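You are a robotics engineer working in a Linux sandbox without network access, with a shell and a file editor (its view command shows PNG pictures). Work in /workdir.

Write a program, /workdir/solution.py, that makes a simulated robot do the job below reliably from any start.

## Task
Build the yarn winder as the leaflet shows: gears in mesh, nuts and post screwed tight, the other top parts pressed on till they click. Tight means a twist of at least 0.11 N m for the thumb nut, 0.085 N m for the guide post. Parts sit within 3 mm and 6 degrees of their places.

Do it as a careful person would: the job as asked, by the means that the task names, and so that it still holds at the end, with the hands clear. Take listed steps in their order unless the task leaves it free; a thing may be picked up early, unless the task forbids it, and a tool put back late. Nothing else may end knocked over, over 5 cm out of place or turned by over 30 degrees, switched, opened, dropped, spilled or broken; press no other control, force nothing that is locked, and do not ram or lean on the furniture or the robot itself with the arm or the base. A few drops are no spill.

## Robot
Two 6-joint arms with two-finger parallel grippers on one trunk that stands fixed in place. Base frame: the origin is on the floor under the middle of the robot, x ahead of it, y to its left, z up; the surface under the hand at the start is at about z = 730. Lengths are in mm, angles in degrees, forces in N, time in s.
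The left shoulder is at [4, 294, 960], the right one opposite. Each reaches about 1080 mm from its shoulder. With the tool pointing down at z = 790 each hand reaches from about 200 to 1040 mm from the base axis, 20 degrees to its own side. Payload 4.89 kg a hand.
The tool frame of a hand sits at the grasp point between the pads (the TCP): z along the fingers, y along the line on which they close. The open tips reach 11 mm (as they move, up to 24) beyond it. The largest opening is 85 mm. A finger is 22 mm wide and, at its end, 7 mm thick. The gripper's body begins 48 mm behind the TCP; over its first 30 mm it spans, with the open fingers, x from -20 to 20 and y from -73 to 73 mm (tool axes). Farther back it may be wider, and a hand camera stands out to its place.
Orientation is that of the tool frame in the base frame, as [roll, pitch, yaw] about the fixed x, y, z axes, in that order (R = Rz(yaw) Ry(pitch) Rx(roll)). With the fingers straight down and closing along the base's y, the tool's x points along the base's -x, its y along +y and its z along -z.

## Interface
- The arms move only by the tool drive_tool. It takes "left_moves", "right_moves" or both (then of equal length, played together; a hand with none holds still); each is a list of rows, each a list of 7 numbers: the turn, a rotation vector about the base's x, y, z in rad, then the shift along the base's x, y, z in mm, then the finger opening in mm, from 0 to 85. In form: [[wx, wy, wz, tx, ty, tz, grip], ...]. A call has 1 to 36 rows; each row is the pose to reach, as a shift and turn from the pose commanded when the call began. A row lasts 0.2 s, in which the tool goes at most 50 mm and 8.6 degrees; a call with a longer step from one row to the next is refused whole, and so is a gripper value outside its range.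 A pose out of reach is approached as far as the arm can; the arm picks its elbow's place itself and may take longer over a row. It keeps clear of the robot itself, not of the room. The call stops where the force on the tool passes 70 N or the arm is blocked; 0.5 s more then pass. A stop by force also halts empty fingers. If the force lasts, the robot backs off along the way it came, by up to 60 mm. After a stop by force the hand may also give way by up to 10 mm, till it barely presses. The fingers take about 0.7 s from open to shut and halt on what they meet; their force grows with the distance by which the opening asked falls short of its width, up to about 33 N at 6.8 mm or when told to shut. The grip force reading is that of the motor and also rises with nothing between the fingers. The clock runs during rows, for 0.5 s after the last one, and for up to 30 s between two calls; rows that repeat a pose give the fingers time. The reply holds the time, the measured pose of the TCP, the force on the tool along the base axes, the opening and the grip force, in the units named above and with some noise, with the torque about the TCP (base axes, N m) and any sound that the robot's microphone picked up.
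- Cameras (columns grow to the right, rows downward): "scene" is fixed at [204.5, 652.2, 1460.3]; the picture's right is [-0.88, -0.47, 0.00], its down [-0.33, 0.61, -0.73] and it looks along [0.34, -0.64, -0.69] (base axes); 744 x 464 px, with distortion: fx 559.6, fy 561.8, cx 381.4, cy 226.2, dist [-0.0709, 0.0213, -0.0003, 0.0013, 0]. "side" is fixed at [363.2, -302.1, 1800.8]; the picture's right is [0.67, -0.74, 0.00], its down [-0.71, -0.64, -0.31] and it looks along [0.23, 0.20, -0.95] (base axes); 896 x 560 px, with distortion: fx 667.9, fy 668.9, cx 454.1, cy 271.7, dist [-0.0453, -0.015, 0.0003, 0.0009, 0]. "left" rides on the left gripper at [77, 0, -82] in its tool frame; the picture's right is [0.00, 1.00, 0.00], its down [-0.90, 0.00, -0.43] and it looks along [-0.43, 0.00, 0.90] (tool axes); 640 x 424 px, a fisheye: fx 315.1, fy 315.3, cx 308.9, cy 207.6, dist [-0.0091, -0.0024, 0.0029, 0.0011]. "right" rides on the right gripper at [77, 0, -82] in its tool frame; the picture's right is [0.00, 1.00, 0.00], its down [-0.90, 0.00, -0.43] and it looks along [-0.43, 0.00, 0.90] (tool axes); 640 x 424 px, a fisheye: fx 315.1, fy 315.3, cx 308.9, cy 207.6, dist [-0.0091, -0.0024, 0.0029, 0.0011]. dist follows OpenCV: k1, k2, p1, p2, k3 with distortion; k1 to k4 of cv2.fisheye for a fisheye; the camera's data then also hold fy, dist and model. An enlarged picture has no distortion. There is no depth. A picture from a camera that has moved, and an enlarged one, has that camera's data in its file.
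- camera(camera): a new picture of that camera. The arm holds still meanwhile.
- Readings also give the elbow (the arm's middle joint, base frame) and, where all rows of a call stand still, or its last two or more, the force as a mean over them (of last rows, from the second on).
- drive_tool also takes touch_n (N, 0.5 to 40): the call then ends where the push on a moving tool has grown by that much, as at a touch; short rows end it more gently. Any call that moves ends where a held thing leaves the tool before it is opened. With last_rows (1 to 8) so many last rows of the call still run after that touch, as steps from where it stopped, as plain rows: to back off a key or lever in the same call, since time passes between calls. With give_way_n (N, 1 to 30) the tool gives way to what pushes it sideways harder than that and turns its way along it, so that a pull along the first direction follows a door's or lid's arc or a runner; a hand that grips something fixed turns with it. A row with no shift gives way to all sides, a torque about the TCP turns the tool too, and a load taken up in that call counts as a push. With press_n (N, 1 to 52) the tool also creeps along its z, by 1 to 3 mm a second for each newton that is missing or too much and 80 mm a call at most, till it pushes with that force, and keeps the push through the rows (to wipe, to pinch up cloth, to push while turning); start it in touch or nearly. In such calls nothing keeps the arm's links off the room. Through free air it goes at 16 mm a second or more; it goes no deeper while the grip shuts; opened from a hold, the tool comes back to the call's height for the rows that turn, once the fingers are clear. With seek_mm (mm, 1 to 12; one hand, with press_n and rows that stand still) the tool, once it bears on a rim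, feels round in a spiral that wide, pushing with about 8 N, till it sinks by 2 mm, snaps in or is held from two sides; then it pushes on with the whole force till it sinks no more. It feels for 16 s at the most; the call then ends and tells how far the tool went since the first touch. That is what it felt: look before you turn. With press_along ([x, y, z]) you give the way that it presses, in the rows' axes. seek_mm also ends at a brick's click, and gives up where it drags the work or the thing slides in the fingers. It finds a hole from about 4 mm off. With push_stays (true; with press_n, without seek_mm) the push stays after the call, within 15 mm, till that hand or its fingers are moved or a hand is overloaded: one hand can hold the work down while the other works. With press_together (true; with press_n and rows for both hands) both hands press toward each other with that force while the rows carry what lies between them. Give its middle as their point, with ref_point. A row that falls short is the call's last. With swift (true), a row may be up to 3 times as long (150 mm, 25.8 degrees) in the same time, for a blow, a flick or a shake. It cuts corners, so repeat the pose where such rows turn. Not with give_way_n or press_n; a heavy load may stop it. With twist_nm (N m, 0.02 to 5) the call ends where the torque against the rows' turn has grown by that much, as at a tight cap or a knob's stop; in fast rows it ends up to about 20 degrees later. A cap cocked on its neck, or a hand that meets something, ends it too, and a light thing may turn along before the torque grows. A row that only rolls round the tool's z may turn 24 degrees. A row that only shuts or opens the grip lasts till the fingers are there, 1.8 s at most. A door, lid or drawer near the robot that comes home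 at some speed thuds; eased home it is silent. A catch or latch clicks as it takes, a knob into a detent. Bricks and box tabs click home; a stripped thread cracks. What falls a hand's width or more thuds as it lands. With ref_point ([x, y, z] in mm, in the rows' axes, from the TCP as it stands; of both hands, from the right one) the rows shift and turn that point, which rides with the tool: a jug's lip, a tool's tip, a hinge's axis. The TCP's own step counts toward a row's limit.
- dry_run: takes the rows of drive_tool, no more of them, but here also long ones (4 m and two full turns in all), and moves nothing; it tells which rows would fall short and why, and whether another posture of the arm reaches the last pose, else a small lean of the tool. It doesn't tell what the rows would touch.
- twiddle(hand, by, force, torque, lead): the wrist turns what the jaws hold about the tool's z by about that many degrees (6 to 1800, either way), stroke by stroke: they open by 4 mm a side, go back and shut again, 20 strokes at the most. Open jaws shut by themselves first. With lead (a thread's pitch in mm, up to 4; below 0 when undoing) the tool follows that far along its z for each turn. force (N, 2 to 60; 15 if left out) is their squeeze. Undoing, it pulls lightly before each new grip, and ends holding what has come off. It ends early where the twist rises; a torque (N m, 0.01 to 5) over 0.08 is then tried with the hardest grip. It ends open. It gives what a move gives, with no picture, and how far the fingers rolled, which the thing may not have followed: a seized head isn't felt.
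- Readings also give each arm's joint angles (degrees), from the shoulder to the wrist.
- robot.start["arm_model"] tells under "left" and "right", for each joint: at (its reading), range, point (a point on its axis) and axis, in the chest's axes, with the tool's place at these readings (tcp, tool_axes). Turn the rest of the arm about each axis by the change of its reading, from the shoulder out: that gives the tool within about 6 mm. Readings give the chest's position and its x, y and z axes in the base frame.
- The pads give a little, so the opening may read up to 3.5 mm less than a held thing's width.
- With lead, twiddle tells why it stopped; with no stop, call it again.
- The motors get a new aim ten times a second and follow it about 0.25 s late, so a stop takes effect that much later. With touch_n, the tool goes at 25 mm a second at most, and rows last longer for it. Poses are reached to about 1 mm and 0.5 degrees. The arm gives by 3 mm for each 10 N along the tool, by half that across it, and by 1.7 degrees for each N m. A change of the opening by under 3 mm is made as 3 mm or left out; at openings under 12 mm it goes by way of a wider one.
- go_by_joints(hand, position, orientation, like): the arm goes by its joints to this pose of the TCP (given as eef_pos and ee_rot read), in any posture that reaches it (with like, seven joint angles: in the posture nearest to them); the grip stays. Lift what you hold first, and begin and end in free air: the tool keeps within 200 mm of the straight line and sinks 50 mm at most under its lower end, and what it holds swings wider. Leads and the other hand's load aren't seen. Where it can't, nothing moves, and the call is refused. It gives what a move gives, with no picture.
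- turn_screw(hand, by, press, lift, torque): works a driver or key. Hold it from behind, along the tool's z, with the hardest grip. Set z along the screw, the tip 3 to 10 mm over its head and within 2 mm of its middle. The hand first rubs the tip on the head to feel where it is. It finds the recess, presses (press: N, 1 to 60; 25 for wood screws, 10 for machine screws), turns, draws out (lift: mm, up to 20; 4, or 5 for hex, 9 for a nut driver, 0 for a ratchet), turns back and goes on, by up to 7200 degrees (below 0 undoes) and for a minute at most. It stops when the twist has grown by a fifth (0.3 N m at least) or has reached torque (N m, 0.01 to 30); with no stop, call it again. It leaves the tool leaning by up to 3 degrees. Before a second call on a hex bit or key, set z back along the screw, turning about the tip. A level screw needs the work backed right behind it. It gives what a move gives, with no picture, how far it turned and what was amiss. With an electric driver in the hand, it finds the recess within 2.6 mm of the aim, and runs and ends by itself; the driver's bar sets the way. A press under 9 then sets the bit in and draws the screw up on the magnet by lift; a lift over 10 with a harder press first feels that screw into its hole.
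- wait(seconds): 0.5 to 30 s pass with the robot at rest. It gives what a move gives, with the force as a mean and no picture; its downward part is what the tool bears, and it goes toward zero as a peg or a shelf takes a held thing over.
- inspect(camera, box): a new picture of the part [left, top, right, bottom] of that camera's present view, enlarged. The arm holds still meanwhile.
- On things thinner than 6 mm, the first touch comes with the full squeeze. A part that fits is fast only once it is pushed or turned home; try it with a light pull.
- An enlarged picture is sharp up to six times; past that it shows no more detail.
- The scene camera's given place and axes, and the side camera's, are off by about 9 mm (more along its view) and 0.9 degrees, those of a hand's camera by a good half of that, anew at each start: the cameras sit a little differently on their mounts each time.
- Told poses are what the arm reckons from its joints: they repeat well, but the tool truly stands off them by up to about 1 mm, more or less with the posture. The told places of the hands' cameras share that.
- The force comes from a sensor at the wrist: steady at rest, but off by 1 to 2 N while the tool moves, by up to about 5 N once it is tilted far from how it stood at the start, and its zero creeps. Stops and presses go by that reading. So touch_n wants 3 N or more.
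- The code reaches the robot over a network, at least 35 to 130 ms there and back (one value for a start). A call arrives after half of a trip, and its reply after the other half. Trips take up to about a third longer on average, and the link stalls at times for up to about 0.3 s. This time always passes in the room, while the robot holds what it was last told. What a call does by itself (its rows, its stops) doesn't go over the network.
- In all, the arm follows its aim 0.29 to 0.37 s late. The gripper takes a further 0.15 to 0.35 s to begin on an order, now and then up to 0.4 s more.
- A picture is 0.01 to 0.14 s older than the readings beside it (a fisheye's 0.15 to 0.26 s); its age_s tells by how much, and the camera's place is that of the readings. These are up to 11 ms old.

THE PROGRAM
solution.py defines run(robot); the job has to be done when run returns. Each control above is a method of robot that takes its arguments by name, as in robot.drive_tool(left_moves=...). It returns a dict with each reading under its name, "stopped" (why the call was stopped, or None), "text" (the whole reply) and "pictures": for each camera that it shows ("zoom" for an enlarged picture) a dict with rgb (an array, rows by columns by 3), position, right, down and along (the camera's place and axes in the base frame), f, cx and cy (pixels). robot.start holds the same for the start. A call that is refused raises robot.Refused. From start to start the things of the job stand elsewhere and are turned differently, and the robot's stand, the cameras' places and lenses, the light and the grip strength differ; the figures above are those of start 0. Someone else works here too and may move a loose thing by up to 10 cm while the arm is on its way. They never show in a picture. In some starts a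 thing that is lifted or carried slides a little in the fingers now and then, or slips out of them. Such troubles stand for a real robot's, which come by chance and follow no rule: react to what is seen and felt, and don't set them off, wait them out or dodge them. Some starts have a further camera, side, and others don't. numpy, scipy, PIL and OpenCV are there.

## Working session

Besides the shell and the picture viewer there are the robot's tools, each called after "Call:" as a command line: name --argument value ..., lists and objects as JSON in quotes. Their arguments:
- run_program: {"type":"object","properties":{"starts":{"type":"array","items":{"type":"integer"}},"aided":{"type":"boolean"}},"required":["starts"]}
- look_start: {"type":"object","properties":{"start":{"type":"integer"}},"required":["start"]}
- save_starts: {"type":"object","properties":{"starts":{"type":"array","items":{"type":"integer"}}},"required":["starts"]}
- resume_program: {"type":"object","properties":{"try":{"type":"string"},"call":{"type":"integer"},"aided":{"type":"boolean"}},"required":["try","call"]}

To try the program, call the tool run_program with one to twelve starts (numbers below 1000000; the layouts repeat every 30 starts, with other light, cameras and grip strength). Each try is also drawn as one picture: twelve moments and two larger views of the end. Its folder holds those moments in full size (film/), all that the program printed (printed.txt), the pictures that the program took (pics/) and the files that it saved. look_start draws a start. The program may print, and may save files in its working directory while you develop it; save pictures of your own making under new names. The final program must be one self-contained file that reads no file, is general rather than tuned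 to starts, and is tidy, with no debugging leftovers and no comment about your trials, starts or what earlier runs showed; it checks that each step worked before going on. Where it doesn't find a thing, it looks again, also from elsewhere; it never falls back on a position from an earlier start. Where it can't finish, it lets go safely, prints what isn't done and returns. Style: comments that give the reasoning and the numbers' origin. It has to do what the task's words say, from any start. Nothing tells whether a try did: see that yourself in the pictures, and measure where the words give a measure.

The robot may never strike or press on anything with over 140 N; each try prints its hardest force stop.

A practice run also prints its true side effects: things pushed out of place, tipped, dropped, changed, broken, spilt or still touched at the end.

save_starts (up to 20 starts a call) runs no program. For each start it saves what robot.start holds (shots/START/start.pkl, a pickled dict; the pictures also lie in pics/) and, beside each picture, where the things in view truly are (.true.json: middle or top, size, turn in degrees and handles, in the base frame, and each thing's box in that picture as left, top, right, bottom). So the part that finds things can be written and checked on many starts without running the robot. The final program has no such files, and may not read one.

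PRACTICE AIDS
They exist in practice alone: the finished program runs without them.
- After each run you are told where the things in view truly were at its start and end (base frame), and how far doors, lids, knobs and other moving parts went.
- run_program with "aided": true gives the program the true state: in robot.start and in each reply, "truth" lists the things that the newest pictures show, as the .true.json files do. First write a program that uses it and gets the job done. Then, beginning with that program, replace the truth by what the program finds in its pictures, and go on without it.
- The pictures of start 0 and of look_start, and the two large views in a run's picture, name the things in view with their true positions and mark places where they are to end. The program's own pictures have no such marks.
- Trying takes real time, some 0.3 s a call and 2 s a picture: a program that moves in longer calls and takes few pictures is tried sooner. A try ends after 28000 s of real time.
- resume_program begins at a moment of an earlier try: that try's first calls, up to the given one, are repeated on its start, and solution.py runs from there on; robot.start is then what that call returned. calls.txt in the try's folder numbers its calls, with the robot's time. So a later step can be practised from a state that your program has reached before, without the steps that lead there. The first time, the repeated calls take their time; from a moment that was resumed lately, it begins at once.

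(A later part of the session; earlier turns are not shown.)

```bash
cd /workdir && cat dev/src/70_plan.py dev/src/80_build.py
```

```text
# ---------------------------------------------------------------------------------------------
# Planning: where the hand takes a part, where it sets it down, and the way between
# ---------------------------------------------------------------------------------------------
PAD = 11.0          # half the width of a finger
SKIM = 1.6          # the fingertips stay this far over the table, whose height is known to 1 mm
HOVER = 65.0        # the hand looks at a part from this far short of it


class Grasp:
    """A way to hold a part: `about` turns the hand round its axis and `pitch` off that axis."""

    def __init__(self, kind, pose, about, pitch, table):
        self.kind, self.about, self.pitch = kind, about, pitch
        upright = pose.axis[2] > 0.7
        self.width, height = kind.grip if upright else kind.side
        R = pose.R @ turn(Z, about) @ turn(Y, pitch) @ DOWN
        tip = pose @ (height * Z)
        dip = PAD * abs(R[2, 0])            # how much lower than its middle a slanting fingertip ends
        if upright:
            # A slanting pad meets a low part with its lower corner.
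            inward = min(1.0, abs(pitch) / 50) * PAD * R[:, 0] * np.sign(R[2, 0])
            tip = tip + inward * [1, 1, 0] + dip * Z
        else:
            tip = tip + R[:, 2] * (tip[2] - table - SKIM - dip) / -R[2, 2]      # as deep as the table allows
        self.tool = Pose(tip - fingertip(self.width) * R[:, 2], R)
        self.hold = self.tool.inv() @ pose
        self.opening = self.width + 14

    @property
    def hover(self):
        return self.tool + -HOVER * self.tool.axis


class Planner:
    """Collision checks for one arm, with the parts in `apart` taken off the table."""

    def __init__(self, bench, arm, other, *apart):
        self.bench, self.arm, self.table = bench, arm, arm.base.p[2] - BASE_THICK
        self.blocks, self.known = np.array(bench.obstacles(*apart)), {}
        # The idle arm is parked by the time that this one comes near.
        self.tall = np.array([*bench.room, column(Pose(other.park.p), 110, -30, 500)])

    def gap(self, tool, opening, load=None):
        """Room left round the hand, its load and the arm; below 0 if the pose can't be had."""
        arm = posture(self.arm.side, tool)
        if arm is None:
            return -np.inf
        hand = placed(tool, hand_balls(round(opening)))
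        if (hand[:, 2] - hand[:, 3]).min() < self.table + SKIM - 0.7:
            return -np.inf
        if load is not None:
            hand = np.vstack([hand, placed(tool, load)])
        links = min(clearance(arm[1], self.blocks), clearance(arm[1], self.tall),
                    (arm[1][:, 2] - arm[1][:, 3]).min() - self.table)
        return min(clearance(hand, self.blocks), links - 5)

    def cost(self, poses, opening):
        """What speaks against working in these poses: little room, a wound-up wrist, a long reach."""
        room = np.inf
        for pose in poses:
            room = min(room, self.gap(pose, opening))
            if room < 1.5:
                return np.inf
        roll = posture(self.arm.side, poses[0])[0]
        reach = np.linalg.norm((poses[0].p - SHOULDER * [1, self.arm.side, 1])[:2])
        return 12 / min(room, 20) + (roll / 140) ** 4 + abs(roll) / 500 + (reach / 900) ** 4

    def grasps(self, kind, pose, ways):
        """The feasible ones of these (about, pitch) as (cost, grasp), the best first."""
        found = []
        for about, pitch in ways:
            grasp = Grasp(kind, pose, about, pitch, self.table)
            if kind is LARGE and abs(wrap(about, 180)) > 45:
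                continue                    # a finger would come down on the crank pin
            for slack, penalty in ((14, 0), (8, 1.5)):
                grasp.opening = grasp.width + slack
                halfway = grasp.tool + -20 * grasp.tool.axis
                cost = self.cost([grasp.tool, halfway, grasp.hover], grasp.opening)
                if cost < np.inf:
                    found.append((cost + penalty, grasp))
                    break
        return sorted(found, key=lambda item: item[0])

    def route(self, start, goal, opening, load=None):
        """Corners of the lowest free way to the goal; None if there is none.

        A low way keeps a part's fall short if it slips."""
        shoulder = SHOULDER * [1, self.arm.side, 1]
        ends = [self.gap(pose, opening, load) for pose in (start, goal)]
        top = max(start.p[2], goal.p[2])
        detours = sorted(itertools.product((0, 15, 35, 60, 100, 150, 220), (0, 70, 160, 280)),
                         key=lambda d: d[0] + d[1])
        for rise, back in [(None, 0)] + detours:
            corners = [goal]
            if rise is not None:
                lifted = [Pose([*pose.p[:2], top + rise], pose.R) for pose in (start, goal)]
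                drawn = [pose + back * unit((shoulder - pose.p) * [1, 1, 0]) for pose in lifted]
                # At arm's length the hand can only rise as it draws back.
                lifted = [pose if posture(self.arm.side, pose) else None for pose in lifted]
                corners = [pose for pose in (lifted[0], *(drawn if back else ()), lifted[1], goal) if pose]
            poses = [pose for a, b in zip([start] + corners, corners) for pose in glide(self.arm.side, a, b, 15, 8)]
            # 12 mm of room allow for cut corners; near the ends there needn't be more than they have.
            needs = [min(12, *(max(gap, 0) - 1 + 0.15 * np.linalg.norm(pose.p - end.p)
                               for gap, end in zip(ends, (start, goal)))) for pose in poses]
            order = np.argsort(np.arange(len(poses)) % 7, kind="stable")
            if all(self.gap(poses[i], opening, load) >= needs[i] for i in order):
                return corners
        return None

    def free_places(self, near):
        """Bare places on the table in front of the base, the roomy ones near that point first."""
        base, low = self.bench.base, self.bench.limits[0]
        places = [base @ [x, y, -BASE_THICK] for x in np.arange(-125, low[0] + 90, -40) for y in range(-280, 400, 40)]
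        rated = []
        for place in places:
            place[2] = self.table
            room = clearance(np.r_[place + 10 * Z, 0][None], self.blocks)
            if room > 55:
                rated.append((np.linalg.norm(place - near) - 4 * min(room, 95), place))
        return [place for _, place in sorted(rated, key=lambda item: item[0])]


def ways_to_hold(upright, purpose):
    """Ways to try, as (about, pitch): to "mount" a part, to "stand" it up, or just to "shift" it."""
    if upright:
        pitches = (0,) if purpose == "mount" else (0, 14, -14, 26, -26, 38)
        return [(about, pitch) for pitch in pitches for about in range(0, 360, 15)]
    if purpose == "stand":
        # The hand leans 32 degrees to the part's top end and ends 58 degrees the other way, camera
        # uppermost: that shares the quarter turn so that neither camera nor body meets the table.
        return [(180, 58)]
    return [(about, sign * pitch) for pitch in (90, 76, 104, 62, 118, 50, 130) for about, sign in ((180, 1), (0, -1))]


# ---------------------------------------------------------------------------------------------
# The job
# ---------------------------------------------------------------------------------------------
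class Step:
    """One part's place on the base.

    seat: height of its underside when home. entry: the same as it meets its pin.
    yaw: its turn, where that matters. torque: for a screwed part. click: for a pressed one."""

    def __init__(self, kind, pin, seat, entry=None, yaw=None, torque=None, click=False, short=0.0):
        self.kind, self.pin, self.seat, self.yaw = kind, pin, seat, yaw
        self.entry = entry or PINS[pin][2]
        self.torque, self.click, self.short = torque, click, short
        self.name = f"{kind.name} on the {pin}"

    def poses(self, base):
        """All the poses of the part that are right."""
        place = np.r_[PINS[self.pin][:2], self.seat]
        if self.yaw is None:
            return [base @ Pose(place, turn(Z, a)) for a in range(0, 360, 15)]
        period = 180 if self.kind is EYE else 360 if self.kind is LARGE else 360 / self.kind.shape.teeth
        return [base @ Pose(place, turn(Z, self.yaw + a)) for a in np.arange(0, 360, period)]


# The leaflet's steps in its order. It shows the crank pointing outward, which puts a tooth of the
# large gear on the line of the axles; the middle gear then needs a gap there, and the small a tooth.
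STEPS = [Step(SPACER, "large", 0), Step(SPACER, "middle", 0),
         Step(SPACER, "small", 0, short=9),         # the palm would meet the tall axle
         Step(SMALL, "small", 10, yaw=-90), Step(MIDDLE, "middle", 10, yaw=-80), Step(LARGE, "large", 10, yaw=-90),
         Step(NUT, "middle", 32.5, torque=0.11), Step(NUT, "large", 32.5, torque=0.11),
         Step(PLATTER, "small", 50), Step(NUT, "small", 66.8, torque=0.11),
         Step(POST, "stud", 0, torque=0.085),
         Step(SPOOL, "pin", 0, click=True), Step(EYE, "stud", 71, 81, yaw=90, click=True),
         Step(CONE, "small", 54, 80, click=True), Step(HANDLE, "crank", 20, click=True)]

# Where the survey's pictures are taken from, as the tool's place by the base and its pitch.
STATIONS = {"left": [(-190, 50, 15), (-190, 310, 15), (60, 340, 0)],
            "right": [(-190, -260, 15), (60, -280, 0), (60, 10, 0)]}


class Builder:
    def __init__(self, robot):
        self.arms = [Arm(robot, "left"), Arm(robot, "right")]
        self.bench = None

    def other(self, arm):
        return self.arms[arm is self.arms[0]]

    def planner(self, arm, *apart):
        return Planner(self.bench, arm, self.other(arm), *apart, arm.held)

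    # -- Moving ---------------------------------------------------------------------------------
    def park(self, arm):
        if np.linalg.norm(arm.tool.p - arm.park.p) > 5:
            self.travel(arm, arm.park)

    def travel(self, arm, goal):
        """Move the hand to a pose by a free way. Before the survey all poses lie high over the table."""
        corners = [goal]
        if self.bench:
            load = placed(arm.hold, Thing(arm.held.kind, Pose([0, 0, 0])).balls()) if arm.held else None
            corners = self.planner(arm).route(arm.tool, goal, arm.opening, load)
        if corners is None:
            raise Setback("no free way for the hand")
        if arm.move(*corners):
            raise Setback(f"the hand was stopped on its way: {arm.reply['stopped']}")

    def go(self, arm, goal):
        self.park(self.other(arm))
        self.travel(arm, goal)

    # -- Getting to know the bench --------------------------------------------------------------
    def calibrate(self, arm, base):
        centre, views = base @ [-15, 10, 0], []
        for yaw, pitch, distance, shift in CALIBRATION:
            inward = unit((SHOULDER * [1, arm.side, 1] - centre) * [1, 1, 0])
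            poses = [aimed(centre + shift * Y + back * inward, distance, yaw, pitch) for back in (0, 40, 80, 120)]
            for pose in [pose for pose in poses if posture(arm.side, pose)][:1]:
                self.go(arm, pose)
                views.append(arm.look(centre, 175))
        arm.mount, arm.base, scatter, count = solve_mount(views, base, arm.mount)
        print("cal", arm.name, (CAMERA.inv() @ arm.mount).p.round(1), arm.base.p.round(1), round(heading(arm.base.R[:, 0]), 2), round(scatter, 2), count)

    def overview(self, arm):
        views = []
        for x, y, pitch in STATIONS[arm.name]:
            poses = [Pose(arm.base @ [x - back, y, 290], turn(Y, pitch - back / 10) @ DOWN) for back in (0, 50, 100)]
            self.go(arm, next(pose for pose in poses if posture(arm.side, pose)))
            views.append(arm.look())
        return views

    def survey(self):
        left, right = self.arms
        base, views = find_base(left.look()), []
        for arm in self.arms:
            self.calibrate(arm, base)
            views += self.overview(arm)
        base = left.base
        leaflet = find_leaflet(views[-1], base)
        hidden = Bench(base, leaflet, 2000, 2000).room[:3] + [block(base, [*BASE_LOW, -BASE_THICK], [*BASE_HIGH, 0])]
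        self.bench = Bench(base, leaflet, *(table_edge(views, base, way, hidden) for way in (-Y, -X)))
        self.bench.note_strangers(self.bench.take_stock(views))
        print("stock", [(t.kind.name, t.middle.round().tolist(), t.upright) for t in self.bench.things])

    def locate(self, arm, thing):
        """Measure a loose part from where the hand is; a part that isn't there is looked for."""
        kind, table = thing.kind, arm.base.p[2] - BASE_THICK
        view = arm.look(thing.middle, max(kind.radius, kind.height / 2) + 24)
        hidden = self.bench.fixed() + self.bench.room
        pose, support = fit_resting(view, kind, np.r_[thing.middle[:2], table], 14, hidden)
        score = likeness(view, kind, pose, hidden) or 0
        print("locate", kind.name, (pose @ kind.shape.middle).round(1), round(support, 2), round(score, 2))
        if score < 0.3:
            self.bench.things.remove(thing)
            self.look_for(kind, thing.middle)
            raise Setback(f"the {kind.name} wasn't where it had been")
        thing.pose = pose

    def viewpoint(self, point, distance):
        """An arm and a pose from which its camera looks down on a point."""
        options = []
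        for arm in self.arms:
            planner = self.planner(arm)
            for yaw, pitch in itertools.product(range(-150, 181, 30), (20, 5, -10, -22)):
                pose = aimed(point, distance, yaw, pitch)
                if not behind(point[None] + 5 * Z, (pose @ CAMERA).p, self.bench.room + self.bench.fixed(), 8)[0]:
                    options.append((planner.cost([pose], 85) + abs(pitch - 20) / 25 + self.effort(arm, pose), arm, pose))
        cost, arm, pose = min(options, key=lambda item: item[0])
        if cost == np.inf:
            raise Setback("no place to look from")
        return arm, pose

    def effort(self, arm, pose):
        return np.linalg.norm(arm.tool.p - pose.p) / 1000 + np.linalg.norm(arm.tool.R - pose.R) / 10

    def look_for(self, kind, near):
        """Find a part again: first round the place where it was, then all over the table."""
        arm, pose = self.viewpoint(near, 340)
        arm.jaws(85)
        self.go(arm, pose)
        self.bench.take_stock([arm.look()])
        if self.bench.missing(kind):
            for arm in self.arms:
                arm.jaws(85)
            self.bench.things = [thing for thing in self.bench.things if thing.mounted]
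            self.bench.strangers = []
            views = [view for arm in self.arms for view in self.overview(arm)]
            self.bench.note_strangers(self.bench.take_stock(views))

    # -- Choosing what to do with a part --------------------------------------------------------
    def seating(self, planner, step, hold, width):
        """The cheapest (cost, pose of the part) in which a hand that holds it so can seat it."""
        options = []
        for pose in step.poses(planner.arm.base):
            tool = pose @ hold.inv()
            key = planner.arm.name, round(heading(tool.R[:, 0]) / 3)
            if key not in planner.known:
                rises = np.linspace(step.short, step.entry - step.seat + 8, 4)
                planner.known[key] = planner.cost([tool + rise * Z for rise in rises], width + 10)
            options.append((planner.known[key], pose))
        return min(options, key=lambda item: item[0])

    def plan_mount(self, thing, step):
        """(cost, arm, grasp, pose) to put an upright part straight on its place, or None."""
        options = []
        for arm in self.arms:
            planner = self.planner(arm, thing)
            for cost, grasp in planner.grasps(thing.kind, thing.pose, ways_to_hold(True, "mount")):
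                more, pose = self.seating(planner, step, grasp.hold, grasp.width)
                turning = np.linalg.norm((pose @ grasp.hold.inv()).R - grasp.tool.R) / 10
                options.append((cost + more + turning + self.effort(arm, grasp.hover), arm, grasp, pose))
        return min((o for o in options if o[0] < np.inf), key=lambda item: item[0], default=None)

    def plan_move(self, thing, step, purpose, useful):
        """(cost, arm, grasp, pose) to set a part down where `useful` says that it can go on from."""
        kind, options = thing.kind, []
        ends = [thing.pose]
        if kind.even and not thing.upright:
            ends.append(thing.pose @ Pose(kind.height * Z, turn(X, 180)))
        for arm, pose in itertools.product(self.arms, ends):
            planner = self.planner(arm, thing)
            for cost, grasp in planner.grasps(kind, pose, ways_to_hold(thing.upright, purpose)):
                options.append((cost + abs(grasp.tool.axis[2] + 1) * 3 + self.effort(arm, grasp.hover), planner, grasp, pose))
        for cost, planner, grasp, pose in sorted(options, key=lambda item: item[0])[:6]:
            near = (thing.middle + self.bench.base.p) / 2
            for place in planner.free_places(near)[:12]:
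                start = Pose(place) if purpose == "stand" else pose + (place - thing.middle) * [1, 1, 0]
                targets = []
                for yaw in range(0, 360, 20):
                    target = start.turned(turn(Z, yaw), place)
                    tool = target @ grasp.hold.inv()
                    more = planner.cost([tool + 1.0 * Z, tool + 25 * Z, tool + -45 * tool.axis], grasp.width + 14)
                    targets.append((more + np.linalg.norm(tool.R - grasp.tool.R) / 10, target))
                for more, target in sorted(targets, key=lambda item: item[0])[:8]:
                    if more < 6 and useful(target):
                        return cost + more, planner.arm, grasp, target
        return None

    def plan(self, thing, step):
        """The next move that brings a part nearer to its place: its purpose, arm, grasp and goal."""
        def from_there(planning):
            def useful(pose):
                now, thing.pose = thing.pose, pose
                plan = planning()
                thing.pose = now
                return plan is not None and plan[0] < 7
            return useful

        def mount():
            return self.plan_mount(thing, step)

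        def stand():
            return self.plan_move(thing, step, "stand", from_there(mount))

        purpose, direct = ("mount", mount) if thing.upright else ("stand", stand)
        plan = direct()
        if plan is None:
            purpose, plan = "shift", self.plan_move(thing, step, "shift", from_there(direct))
        if plan is None:
            raise Setback(f"no way to take the {thing.kind.name}")
        return purpose, *plan[1:]

    # -- Handling -------------------------------------------------------------------------------
    def take(self, thing, step):
        """Go to a part, measure it and pick it up; gives the purpose, the arm and the part's goal."""
        if not thing.upright or not thing.kind.even:
            arm, pose = self.viewpoint(thing.middle, 215)
            arm.asked = 85
            self.go(arm, pose)
            self.locate(arm, thing)
        for _ in range(4):
            purpose, arm, grasp, goal = self.plan(thing, step)
            print("plan", purpose, arm.name, grasp.about, grasp.pitch, grasp.opening, goal.p.round())
            if np.linalg.norm(arm.tool.p - grasp.hover.p) < 8 and np.linalg.norm(arm.tool.R - grasp.tool.R) < 0.4 and _:
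                break
            arm.jaws(grasp.opening)
            self.go(arm, grasp.hover)
            self.locate(arm, thing)
        else:
            raise Setback(f"the {thing.kind.name} isn't seen the same way twice")
        if arm.asked != grasp.opening:
            arm.jaws(grasp.opening)
        arm.move(grasp.hover, grasp.tool + -30 * grasp.tool.axis, settle=0)
        if arm.move(grasp.tool, touch_n=6) and np.linalg.norm(arm.tool.p - grasp.tool.p) > 2.5:
            arm.move(grasp.hover)
            raise Setback(f"the fingers met something on their way to the {thing.kind.name}")
        reached = arm.tool
        arm.jaws(grasp.width - 9)
        print("grip", round(arm.opening, 1), grasp.width, arm.reply[arm.name + "_gripper_force"], (reached.p - grasp.tool.p).round(1), arm.reply[arm.name + "_wrist_force"])
        if not -4.5 < arm.opening - grasp.width < 2:
            arm.jaws(grasp.opening)
            arm.move(grasp.hover)
            raise Setback(f"the jaws didn't shut on the {thing.kind.name}")
        # The pads centre the part between them; else it sits as it lay.
        hold = reached.inv() @ (grasp.tool @ grasp.hold)
        arm.held, arm.hold, arm.width = thing, hold + (grasp.hold.p[1] - hold.p[1]) * Y, arm.opening
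        arm.move(arm.tool + 14 * Z)
        self.check_hold(arm)
        return purpose, arm, goal

    def check_hold(self, arm):
        """See how the part sits in the jaws now: it may have slid, or be gone."""
        thing = arm.held
        kind, pose = thing.kind, arm.tool @ arm.hold
        if abs(arm.opening - arm.width) > 4:
            raise Setback(f"the {kind.name} slipped from the fingers")
        view = arm.look(pose @ kind.shape.middle, max(kind.radius, kind.height / 2) + 12)
        x, y, z = arm.tool.R.T
        turns = [3 * y, 1 * x] + ([2 * pose.axis] if kind is EYE or isinstance(kind.shape, Gear) else [])
        fitted, support = refine(view, kind.shape, pose, motions([1.5 * x, 0.4 * y, 1.5 * z], turns), 2.0)
        change = pose.inv() @ fitted
        print("hold", kind.name, round(support, 2), ((fitted.p - pose.p) @ arm.tool.R).round(2), np.degrees(Rotation.from_matrix(fitted.R @ pose.R.T).as_rotvec() @ arm.tool.R).round(1), round(arm.opening, 1))
        DEBUG(view, kind.shape, fitted)
        arm.hold = view.tool.inv() @ fitted

    def let_go(self, arm, slack, away):
        thing = arm.held
        thing.pose = arm.tool @ arm.hold
        arm.jaws(arm.width + slack)
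        arm.held = None
        arm.move(arm.tool + away)

    def set_down(self, arm, goal):
        """Put the held part on the table in this pose."""
        thing = arm.held
        self.go(arm, (goal + 16 * Z) @ arm.hold.inv())
        self.check_hold(arm)
        tool = goal @ arm.hold.inv()
        arm.move(tool + 8 * Z, settle=0)
        arm.move(tool + -3 * Z, step=3, touch_n=3.5)
        print("set down", (arm.tool.p - tool.p).round(1), arm.reply["stopped"] is not None, arm.reply[arm.name + "_wrist_force"])
        self.let_go(arm, 16, -45 * arm.tool.axis)
        thing.pose = goal

    def put_on(self, arm, step, goal):
        """Bring the held part over its pin and lower it as far as it goes by itself."""
        thing = arm.held
        above = goal + (step.entry - step.seat + 6) * Z
        self.go(arm, above @ arm.hold.inv())
        self.check_hold(arm)
        arm.move(above @ arm.hold.inv())
        depth = step.short - 2
        arm.move((goal + depth * Z) @ arm.hold.inv(), step=4, touch_n=6)
        now = goal.inv() @ arm.tool @ arm.hold
        print("put on", step.name, arm.name, now.p.round(2), arm.reply["stopped"] is not None, arm.reply[arm.name + "_wrist_force"], arm.reply[arm.name + "_torque"])

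    def mount(self, step):
        loose = [thing for thing in self.bench.things if thing.kind is step.kind and not thing.mounted]
        thing = min(loose, key=lambda thing: np.linalg.norm(thing.middle - self.bench.base.p))
        while True:
            purpose, arm, goal = self.take(thing, step)
            if purpose == "mount":
                break
            self.set_down(arm, goal)
        self.put_on(arm, step, goal)
        CHECKPOINT(self, "put")
        if step.torque or step.click:
            raise SystemExit
        self.let_go(arm, 10, (step.entry - step.seat + 25) * Z)
        thing.pose, thing.mounted = goal, True
```

```bash
cd /workdir && cat dev/devrun.py dev/r1.py dev/build.sh dev/rep.py dev/lib.py dev/dbg.py dev/ds.py; ls dev runs; cat runs/008_start0/printed.txt | head -80; nproc
```

```text
import pickle,time
_n=[0,0]
def DEBUG(view,shape,pose,tag=""):
    im=view.pic['rgb'].copy()
    for u,v in view.contour(shape,pose)[1]: cv2.circle(im,(int(round(u*8)),int(round(v*8))),8,(255,0,255),-1,cv2.LINE_AA,3)
    _n[0]+=1; cv2.imwrite(f"dbg{_n[0]:03d}{tag}.jpg",im[...,::-1])
    pickle.dump((view.pic,view.tool.p,view.tool.R,view.cam.p,view.cam.R,view.opening,pose.p,pose.R),open(f"dbg{_n[0]:03d}{tag}.pkl","wb"))
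def enc(o):
    if isinstance(o,Kind): return ('K',o.name)
    if isinstance(o,(Pose,Thing,Bench)): return ('O',type(o).__name__,{k:enc(v) for k,v in o.__dict__.items()})
    if isinstance(o,list): return [enc(v) for v in o]
    return o
def dec(o):
    if isinstance(o,tuple) and len(o) and isinstance(o[0],str):
        if o[0]=='K': return [k for k in KINDS if k.name==o[1]][0]
        if o[0]=='O':
            c=globals()[o[1]]; x=c.__new__(c); x.__dict__.update({k:dec(v) for k,v in o[2].items()}); return x
    if isinstance(o,list): return [dec(v) for v in o]
    return o
def CHECKPOINT(b,tag):
    arms=[{k:(b.bench.things.index(v) if k=='held' and v else enc(v)) for k,v in a.__dict__.items() if k not in('robot','reply')} for a in b.arms]
    pickle.dump((enc(b.bench),arms),open(f"ck{_n[1]}.pkl","wb")); print("== checkpoint",tag,"call",_n[1],"cpu",round(time.process_time()))
def RESTORE(b,f):
    bench,arms=pickle.load(open(f,'rb')); b.bench=dec(bench)
    for a,d in zip(b.arms,arms):
        for k,v in d.items():
            if k not in('tool','opening'): setattr(a,k,b.bench.things[v] if k=='held' and v is not None else dec(v))
class Counted:
    def __init__(s,r): s._r=r
    def __getattr__(s,k):
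        f=getattr(s._r,k)
        if k in('start','Refused'): return f
        def g(**a):
            _n[1]+=1; r=f(**a)
            if 'ound' in r['text'] or 'click' in r['text']: print("   [",_n[1],[l for l in r['text'].split('\n') if 'ound' in l or 'click' in l],"]")
            return r
        return g
def run(robot):
    b=Builder(Counted(robot)); b.survey(); CHECKPOINT(b,"survey")
    try:
        for step in STEPS:
            b.mount(step); CHECKPOINT(b,step.name)
    except SystemExit: pass
#!/bin/bash
# usage: build.sh [extra files]
cd /workdir; cat dev/src/[0-8]*.py "$@" > solution.py; python3 -m py_compile solution.py
def rep(name,*pairs):
    p='/workdir/dev/src/'+name
    s=open(p).read()
    for a,b in zip(pairs[::2],pairs[1::2]):
        if isinstance(a,tuple):
            i=s.index(a[0]); j=s.index(a[1],i) if a[1] else len(s); s=s[:i]+b+s[j:]
        else:
            assert a in s,('missing',a); assert s.count(a)==1,('many',a); s=s.replace(a,b)
    open(p,'w').write(s)
import glob,pickle,sys,json
for _f in sorted(glob.glob('/workdir/dev/src/[0-8]*.py')): exec(compile(open(_f).read(),_f,'exec'))
def tool_of(pic,p):
    u,s,v=np.linalg.svd(np.stack([pic['right'],pic['down'],pic['along']],1))
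    return Pose(p,u@v@CAMERA.R.T)
def draw(view,shape,pose,im=None,col=(255,0,255),hidden=()):
    im=view.pic['rgb'].copy() if im is None else im
    for u,v in view.contour(shape,pose,hidden)[1]: cv2.circle(im,(int(round(u*8)),int(round(v*8))),6,col,-1,cv2.LINE_AA,3)
    return im
def sheet(ims,f,w=4,sz=None):
    if sz: ims=[cv2.resize(i,sz,interpolation=cv2.INTER_AREA) for i in ims]
    while len(ims)%w: ims.append(ims[0]*0)
    cv2.imwrite(f,np.vstack([np.hstack(ims[i:i+w]) for i in range(0,len(ims),w)])[...,::-1])
def dbg(run,n):
    f=glob.glob(f'/workdir/runs/{run}/dbg{n:03d}*.pkl')[0]
    pic,tp,tR,cp,cR,op,p,R=pickle.load(open(f,'rb'))
    tool=Pose(tp,tR); return View(pic,tool,tool.inv()@Pose(cp,cR),op),Pose(p,R)
import sys,glob,cv2,numpy as np
run=sys.argv[1]; fs=sorted(glob.glob(f'/workdir/runs/{run}/dbg*.jpg'))
if len(sys.argv)>2: fs=[f for f in fs if int(f.split('dbg')[1][:3]) in eval(sys.argv[2])]
sz=int(sys.argv[3]) if len(sys.argv)>3 else 320; w=min(len(fs),1920//sz)
ims=[cv2.putText(cv2.resize(cv2.imread(f),(sz,sz),interpolation=cv2.INTER_AREA),f.split('dbg')[1][:-4],(4,16),0,.5,(0,255,255)) for f in fs]
while len(ims)%w: ims.append(ims[0]*0)
cv2.imwrite('/tmp/o.png',np.vstack([np.hstack(ims[i:i+w]) for i in range(0,len(ims),w)]))
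exec(open('/workdir/dev/lib.py').read())
def load(s,run='007'):
    d=pickle.load(open(f'/workdir/runs/{run}_start{s}/data.pkl','rb'))
    mounts={t[1]:(Pose(t[2],t[3]),Pose(t[4],t[5])) for t in d if t[0]=='mount'}
    views=[(t[0],t[1],View(t[2],Pose(t[3],t[4]),mounts[t[1]][0],t[5])) for t in d if t[0]!='mount']
    return mounts,views
import re,ast
NAMES={'gear spacer':SPACER,'large gear':LARGE,'middle gear':MIDDLE,'small gear':SMALL,'thumb nut':NUT,'crank handle':HANDLE,'yarn platter':PLATTER,'winding cone':CONE,'tension spool':SPOOL,'guide post':POST,'guide eye':EYE}
sys.path.insert(0,'/workdir/dev'); from stats import truth
def bench_of(s):
    m,vs=load(s); base=m['left'][1]
    sv=[v for t,a,v in vs if t=='survey']
    lf=find_leaflet(sv[-1],base)
    hid=[block(base,[*BASE_LOW,-20],[*BASE_HIGH,0]),block(lf@BOARD,[0,-210,0],[3,210,303]),block(lf,[0,-210,0],[193,210,3])]
    b=Bench(base,lf,table_edge(sv,base,-Y,hid),table_edge(sv,base,-X,hid))
    b.note_strangers(b.take_stock(sv)); return b,sv,[k for k in KINDS if b.missing(k)]
def plan_view(b,sz=0.4):
    im=np.full((int(1000*sz),int(1600*sz),3),255,np.uint8)
    def px(p): return np.stack([(850-p[...,1])*sz,(1250-p[...,0])*sz],-1)
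    def box(row,col):
        c=np.array(list(itertools.product((-1,1),repeat=3)))*row[12:15]@row[3:12].reshape(3,3).T+row[:3]
        cv2.polylines(im,[cv2.convexHull(px(c).astype(np.int32))],True,col)
    for r in b.room+b.winder: box(r,(0,0,0))
    for r in b.strangers: box(r,(255,0,0) if r[14]>100 else (255,150,0))
    for t in b.things:
        for r in t.blocks(): box(r,(0,0,255))
    return im
dev:
arm0.py
build.sh
cal0.py
cal1.pkl
cal1.py
cal2.pkl
cal2.py
collect.py
dbg.py
devrun.py
ds.py
geo1.py
geo2.py
geo3.py
geo4.py
lib.py
mini.py
ortho.py
r1.py
rep.py
src
stats.py

runs:
002_start0
003_start0
004_start0
005_start1
006_start1
007_start0
007_start1
007_start10
007_start11
007_start2
007_start3
007_start4
007_start5
007_start6
007_start7
007_start8
007_start9
008_start0
cal left [-5.9 -0.2  7. ] [619.9 -46.  750. ] 0.16 0.15 27
cal right [ 0.5 -0.3 -1.3] [620.  -46.1 750.7] -0.01 0.18 26
stock [('thumb nut', [500.0, -12.0, 737.0], np.True_), ('thumb nut', [582.0, 300.0, 737.0], np.True_), ('thumb nut', [616.0, 397.0, 737.0], np.True_), ('platter', [605.0, 195.0, 738.0], np.True_), ('guide post', [749.0, 135.0, 740.0], np.False_), ('spacer', [550.0, -279.0, 735.0], np.True_), ('spacer', [610.0, -443.0, 735.0], np.True_), ('crank handle', [497.0, -189.0, 741.0], np.False_), ('spacer', [813.0, -411.0, 735.0], np.True_), ('winding cone', [450.0, 225.0, 752.0], np.False_), ('small gear', [766.0, -67.0, 755.0], np.True_), ('middle gear', [446.0, -78.0, 741.0], np.True_), ('guide eye', [817.0, 295.0, 739.0], np.False_), ('tension spool', [921.0, -283.0, 742.0], np.False_), ('large gear', [659.0, -248.0, 741.0], np.True_)]
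== checkpoint survey call 47 cpu 16
plan mount right 0 0 36 [ 620. -105.  751.]
locate spacer [ 550.3 -278.9  735.7] 0.76 0.63
plan mount right 0 0 36 [ 620. -105.  751.]
grip 22.0 22 27.0 [0.3 0.1 0.7] [0.0, 0.0, 0.6]
hold spacer 0.39 [-0.46 -0.32  1.48] [ 0.3  1.8 -0. ] 22.0
hold spacer 0.37 [ 2.76  0.39 -2.94] [-0.1  5.2  0. ] 22.0
put on spacer on the large right [-0.31 -0.38 45.63] True [-0.4, -0.3, 0.4] [0.03, 0.02, 0.02]
== checkpoint put call 59 cpu 17
== checkpoint spacer on the large call 61 cpu 17
plan shift right 315 -26 36 [ 496. -326.  730.]
locate spacer [ 609.6 -442.2  735.7] 0.8 0.58
plan shift right 315 -26 36 [ 496. -326.  731.]
grip 21.3 22 32.3 [-0.2 -0.9 -0.5] [-0.6, -0.3, -0.6]
hold spacer 0.49 [ 1.93 -0.26 -0.71] [-0.3  6.1 -0. ] 21.3
hold spacer 0.45 [-0.09  0.26  0.57] [-0.4  1.2 -0. ] 21.3
set down [0.  0.2 0.2] True [0.2, -0.3, 0.7]
plan mount right 315 0 36 [620. -32. 751.]
locate spacer [ 495.5 -325.2  735.7] 0.76 0.64
plan mount right 0 0 36 [620. -32. 751.]
grip 21.7 22 32.3 [ 0.4  0.1 -0.3] [-0.1, -0.1, 0.5]
hold spacer 0.38 [ 0.23 -0.76  1.66] [ 0.7  3.6 -0. ] 21.7
hold spacer 0.75 [-0.36  0.87 -1.28] [-0.6 -3.9 -0. ] 21.7
put on spacer on the middle right [-0.22 -0.2  -0.14] False [-0.7, -0.8, 4.7] [0.04, 0.05, 0.01]
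== checkpoint put call 87 cpu 20
== checkpoint spacer on the middle call 89 cpu 20
plan shift right 60 14 36 [ 496. -326.  730.]
locate spacer [ 811.7 -410.4  736.1] 0.77 0.68
plan shift right 60 14 36 [ 496. -326.  731.]
grip 22.0 22 32.1 [ 0.1 -0.5 -0. ] [-0.7, -0.1, 0.0]
hold spacer 0.72 [ 0.39  0.08 -0.45] [-0.  -0.1 -0. ] 22.0
hold spacer 0.71 [ 0.08  0.06 -0.17] [ 0.  -0.1 -0. ] 22.0
set down [-0.2  0.3 -0.6] True [-0.8, -0.3, 0.6]
plan mount right 45 0 36 [620.  14. 751.]
locate spacer [ 495.6 -325.9  735.7] 0.8 0.63
plan mount right 30 0 36 [620.  14. 751.]
grip 21.3 22 31.7 [ 0.2  0.4 -0.2] [-0.5, 0.1, 0.7]
hold spacer 0.72 [0.12 0.08 0.63] [ 0. -0. -0.] 21.3
hold spacer 0.75 [ 0.12  0.06 -0.13] [-0.1  0.2  0. ] 21.3
put on spacer on the small right [-0.17 -0.24  7.4 ] False [-0.1, -0.1, 0.3] [0.02, -0.02, 0.02]
== checkpoint put call 116 cpu 23
== checkpoint spacer on the small call 118 cpu 23
locate small gear [764.8 -66.5 755.6] 0.35 0.51
plan mount right 15 0 39 [620.  14. 761.]
locate small gear [764.6 -67.1 755.6] 0.38 0.51
plan mount right 15 0 39 [620.  14. 761.]
grip 23.6 25 31.9 [ 0.5 -0.  -0.2] [0.2, -0.2, 0.1]
hold small gear 0.39 [-2.9  -0.03  6.48] [-0.   2.7 -0.1] 23.6
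hold small gear 0.48 [-1.14  0.13  6.05] [0.  5.3 0.1] 23.6
put on small gear on the small right [-0.58 -0.09 55.6 ] True [-0.5, -0.5, 1.2] [0.04, -0.02, 0.02]
== checkpoint put call 132 cpu 25
== checkpoint small gear on the small call 134 cpu 25
locate middle gear [445.4 -78.7 741.9] 0.58 0.71
plan mount right 15 0 40 [620. -32. 761.]
locate middle gear [445.2 -79.  741.8] 0.61 0.66
plan mount right 15 0 40 [620. -32. 761.]
grip 26.0 26 27.2 [-0.2 -0.1 -0.6] [-0.3, 0.4, 0.5]
hold middle gear 0.65 [-0.1   0.13  0.57] [-0.1 -0.1 -0. ] 26.0
hold middle gear 0.62 [-0.21  0.01  0.06] [ 0.  -0.4 -0. ] 26.0
put on middle gear on the middle right [ 0.14  0.14 -0.2 ] True [-0.2, 0.1, 1.0] [0.0, -0.03, 0.03]
== checkpoint put call 148 cpu 27
== checkpoint middle gear on the middle call 150 cpu 27
locate large gear [ 659.3 -245.6  742. ] 0.51 0.68
plan mount right 45 0 42 [ 620. -105.  761.]
locate large gear [ 659.2 -246.3  742.2] 0.57 0.57
plan mount right 45 0 42 [ 620. -105.  761.]
grip 27.2 28 32.0 [ 0.4 -0.2 -0.2] [0.1, 0.3, 0.2]
hold large gear 0.65 [ 0.32  0.09 -0.31] [-0.   0.1  0.1] 26.8
hold large gear 0.69 [ 0.06  0.04 -0.04] [-0.   0.2  0. ] 26.8
put on large gear on the large right [ 0.36  0.43 23.93] True [-0.2, -0.2, 1.1] [0.09, 0.03, 0.01]
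== checkpoint put call 164 cpu 28
== checkpoint large gear on the large call 166 cpu 28
plan mount right 30 0 38 [620. -32. 783.]
locate thumb nut [500.9 -11.4 737.1] 0.69 0.64
plan mount right 30 0 38 [620. -32. 783.]
grip 23.6 24 32.4 [-0.3  0.5 -0.1] [-0.3, -0.2, 0.6]
hold thumb nut 0.42 [-6.29  0.26  4.64] [  0.3 -15.1  -0. ] 23.6
2
```

View /workdir/start0/pics/000_scene.png

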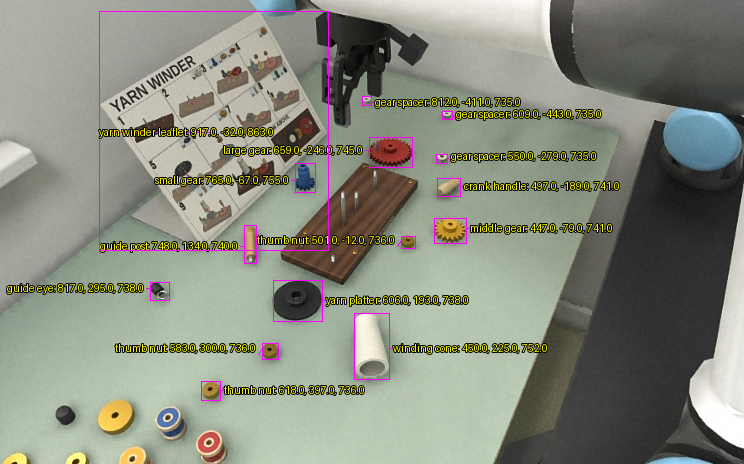

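```bash
cd /workdir && ls runs/008_start0 | head -80; ls runs/002_start0/pics runs/003_start0/pics | head -40; python3 dev/dbg.py 008_start0 "range(1,17)" 320
```

```text
calls.txt
ck116.pkl
ck118.pkl
ck132.pkl
ck134.pkl
ck148.pkl
ck150.pkl
ck164.pkl
ck166.pkl
ck178.pkl
ck47.pkl
ck59.pkl
ck61.pkl
ck87.pkl
ck89.pkl
dbg001.jpg
dbg001.pkl
dbg002.jpg
dbg002.pkl
dbg003.jpg
dbg003.pkl
dbg004.jpg
dbg004.pkl
dbg005.jpg
dbg005.pkl
dbg006.jpg
dbg006.pkl
dbg007.jpg
dbg007.pkl
dbg008.jpg
dbg008.pkl
dbg009.jpg
dbg009.pkl
dbg010.jpg
dbg010.pkl
dbg011.jpg
dbg011.pkl
dbg012.jpg
dbg012.pkl
dbg013.jpg
dbg013.pkl
dbg014.jpg
dbg014.pkl
dbg015.jpg
dbg015.pkl
dbg016.jpg
dbg016.pkl
dbg017.jpg
dbg017.pkl
dbg018.jpg
dbg018.pkl
film
film.png
pics
printed.txt
solution.py
runs/002_start0/pics:
000_left.json
000_left.png
000_right.json
000_right.png
000_scene.json
000_scene.png
000_side.json
000_side.png
001_zoom.json
001_zoom.png
002_zoom.json
002_zoom.png
003_zoom.json
003_zoom.png
004_zoom.json
004_zoom.png

runs/003_start0/pics:
000_left.json
000_left.png
000_right.json
000_right.png
000_scene.json
000_scene.png
000_side.json
000_side.png
002_zoom.json
002_zoom.png
004_zoom.json
004_zoom.png
007_zoom.json
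007_zoom.png
009_zoom.json
009_zoom.png
011_zoom.json
011_zoom.png
014_zoom.json
014_zoom.png
016_zoom.json
```

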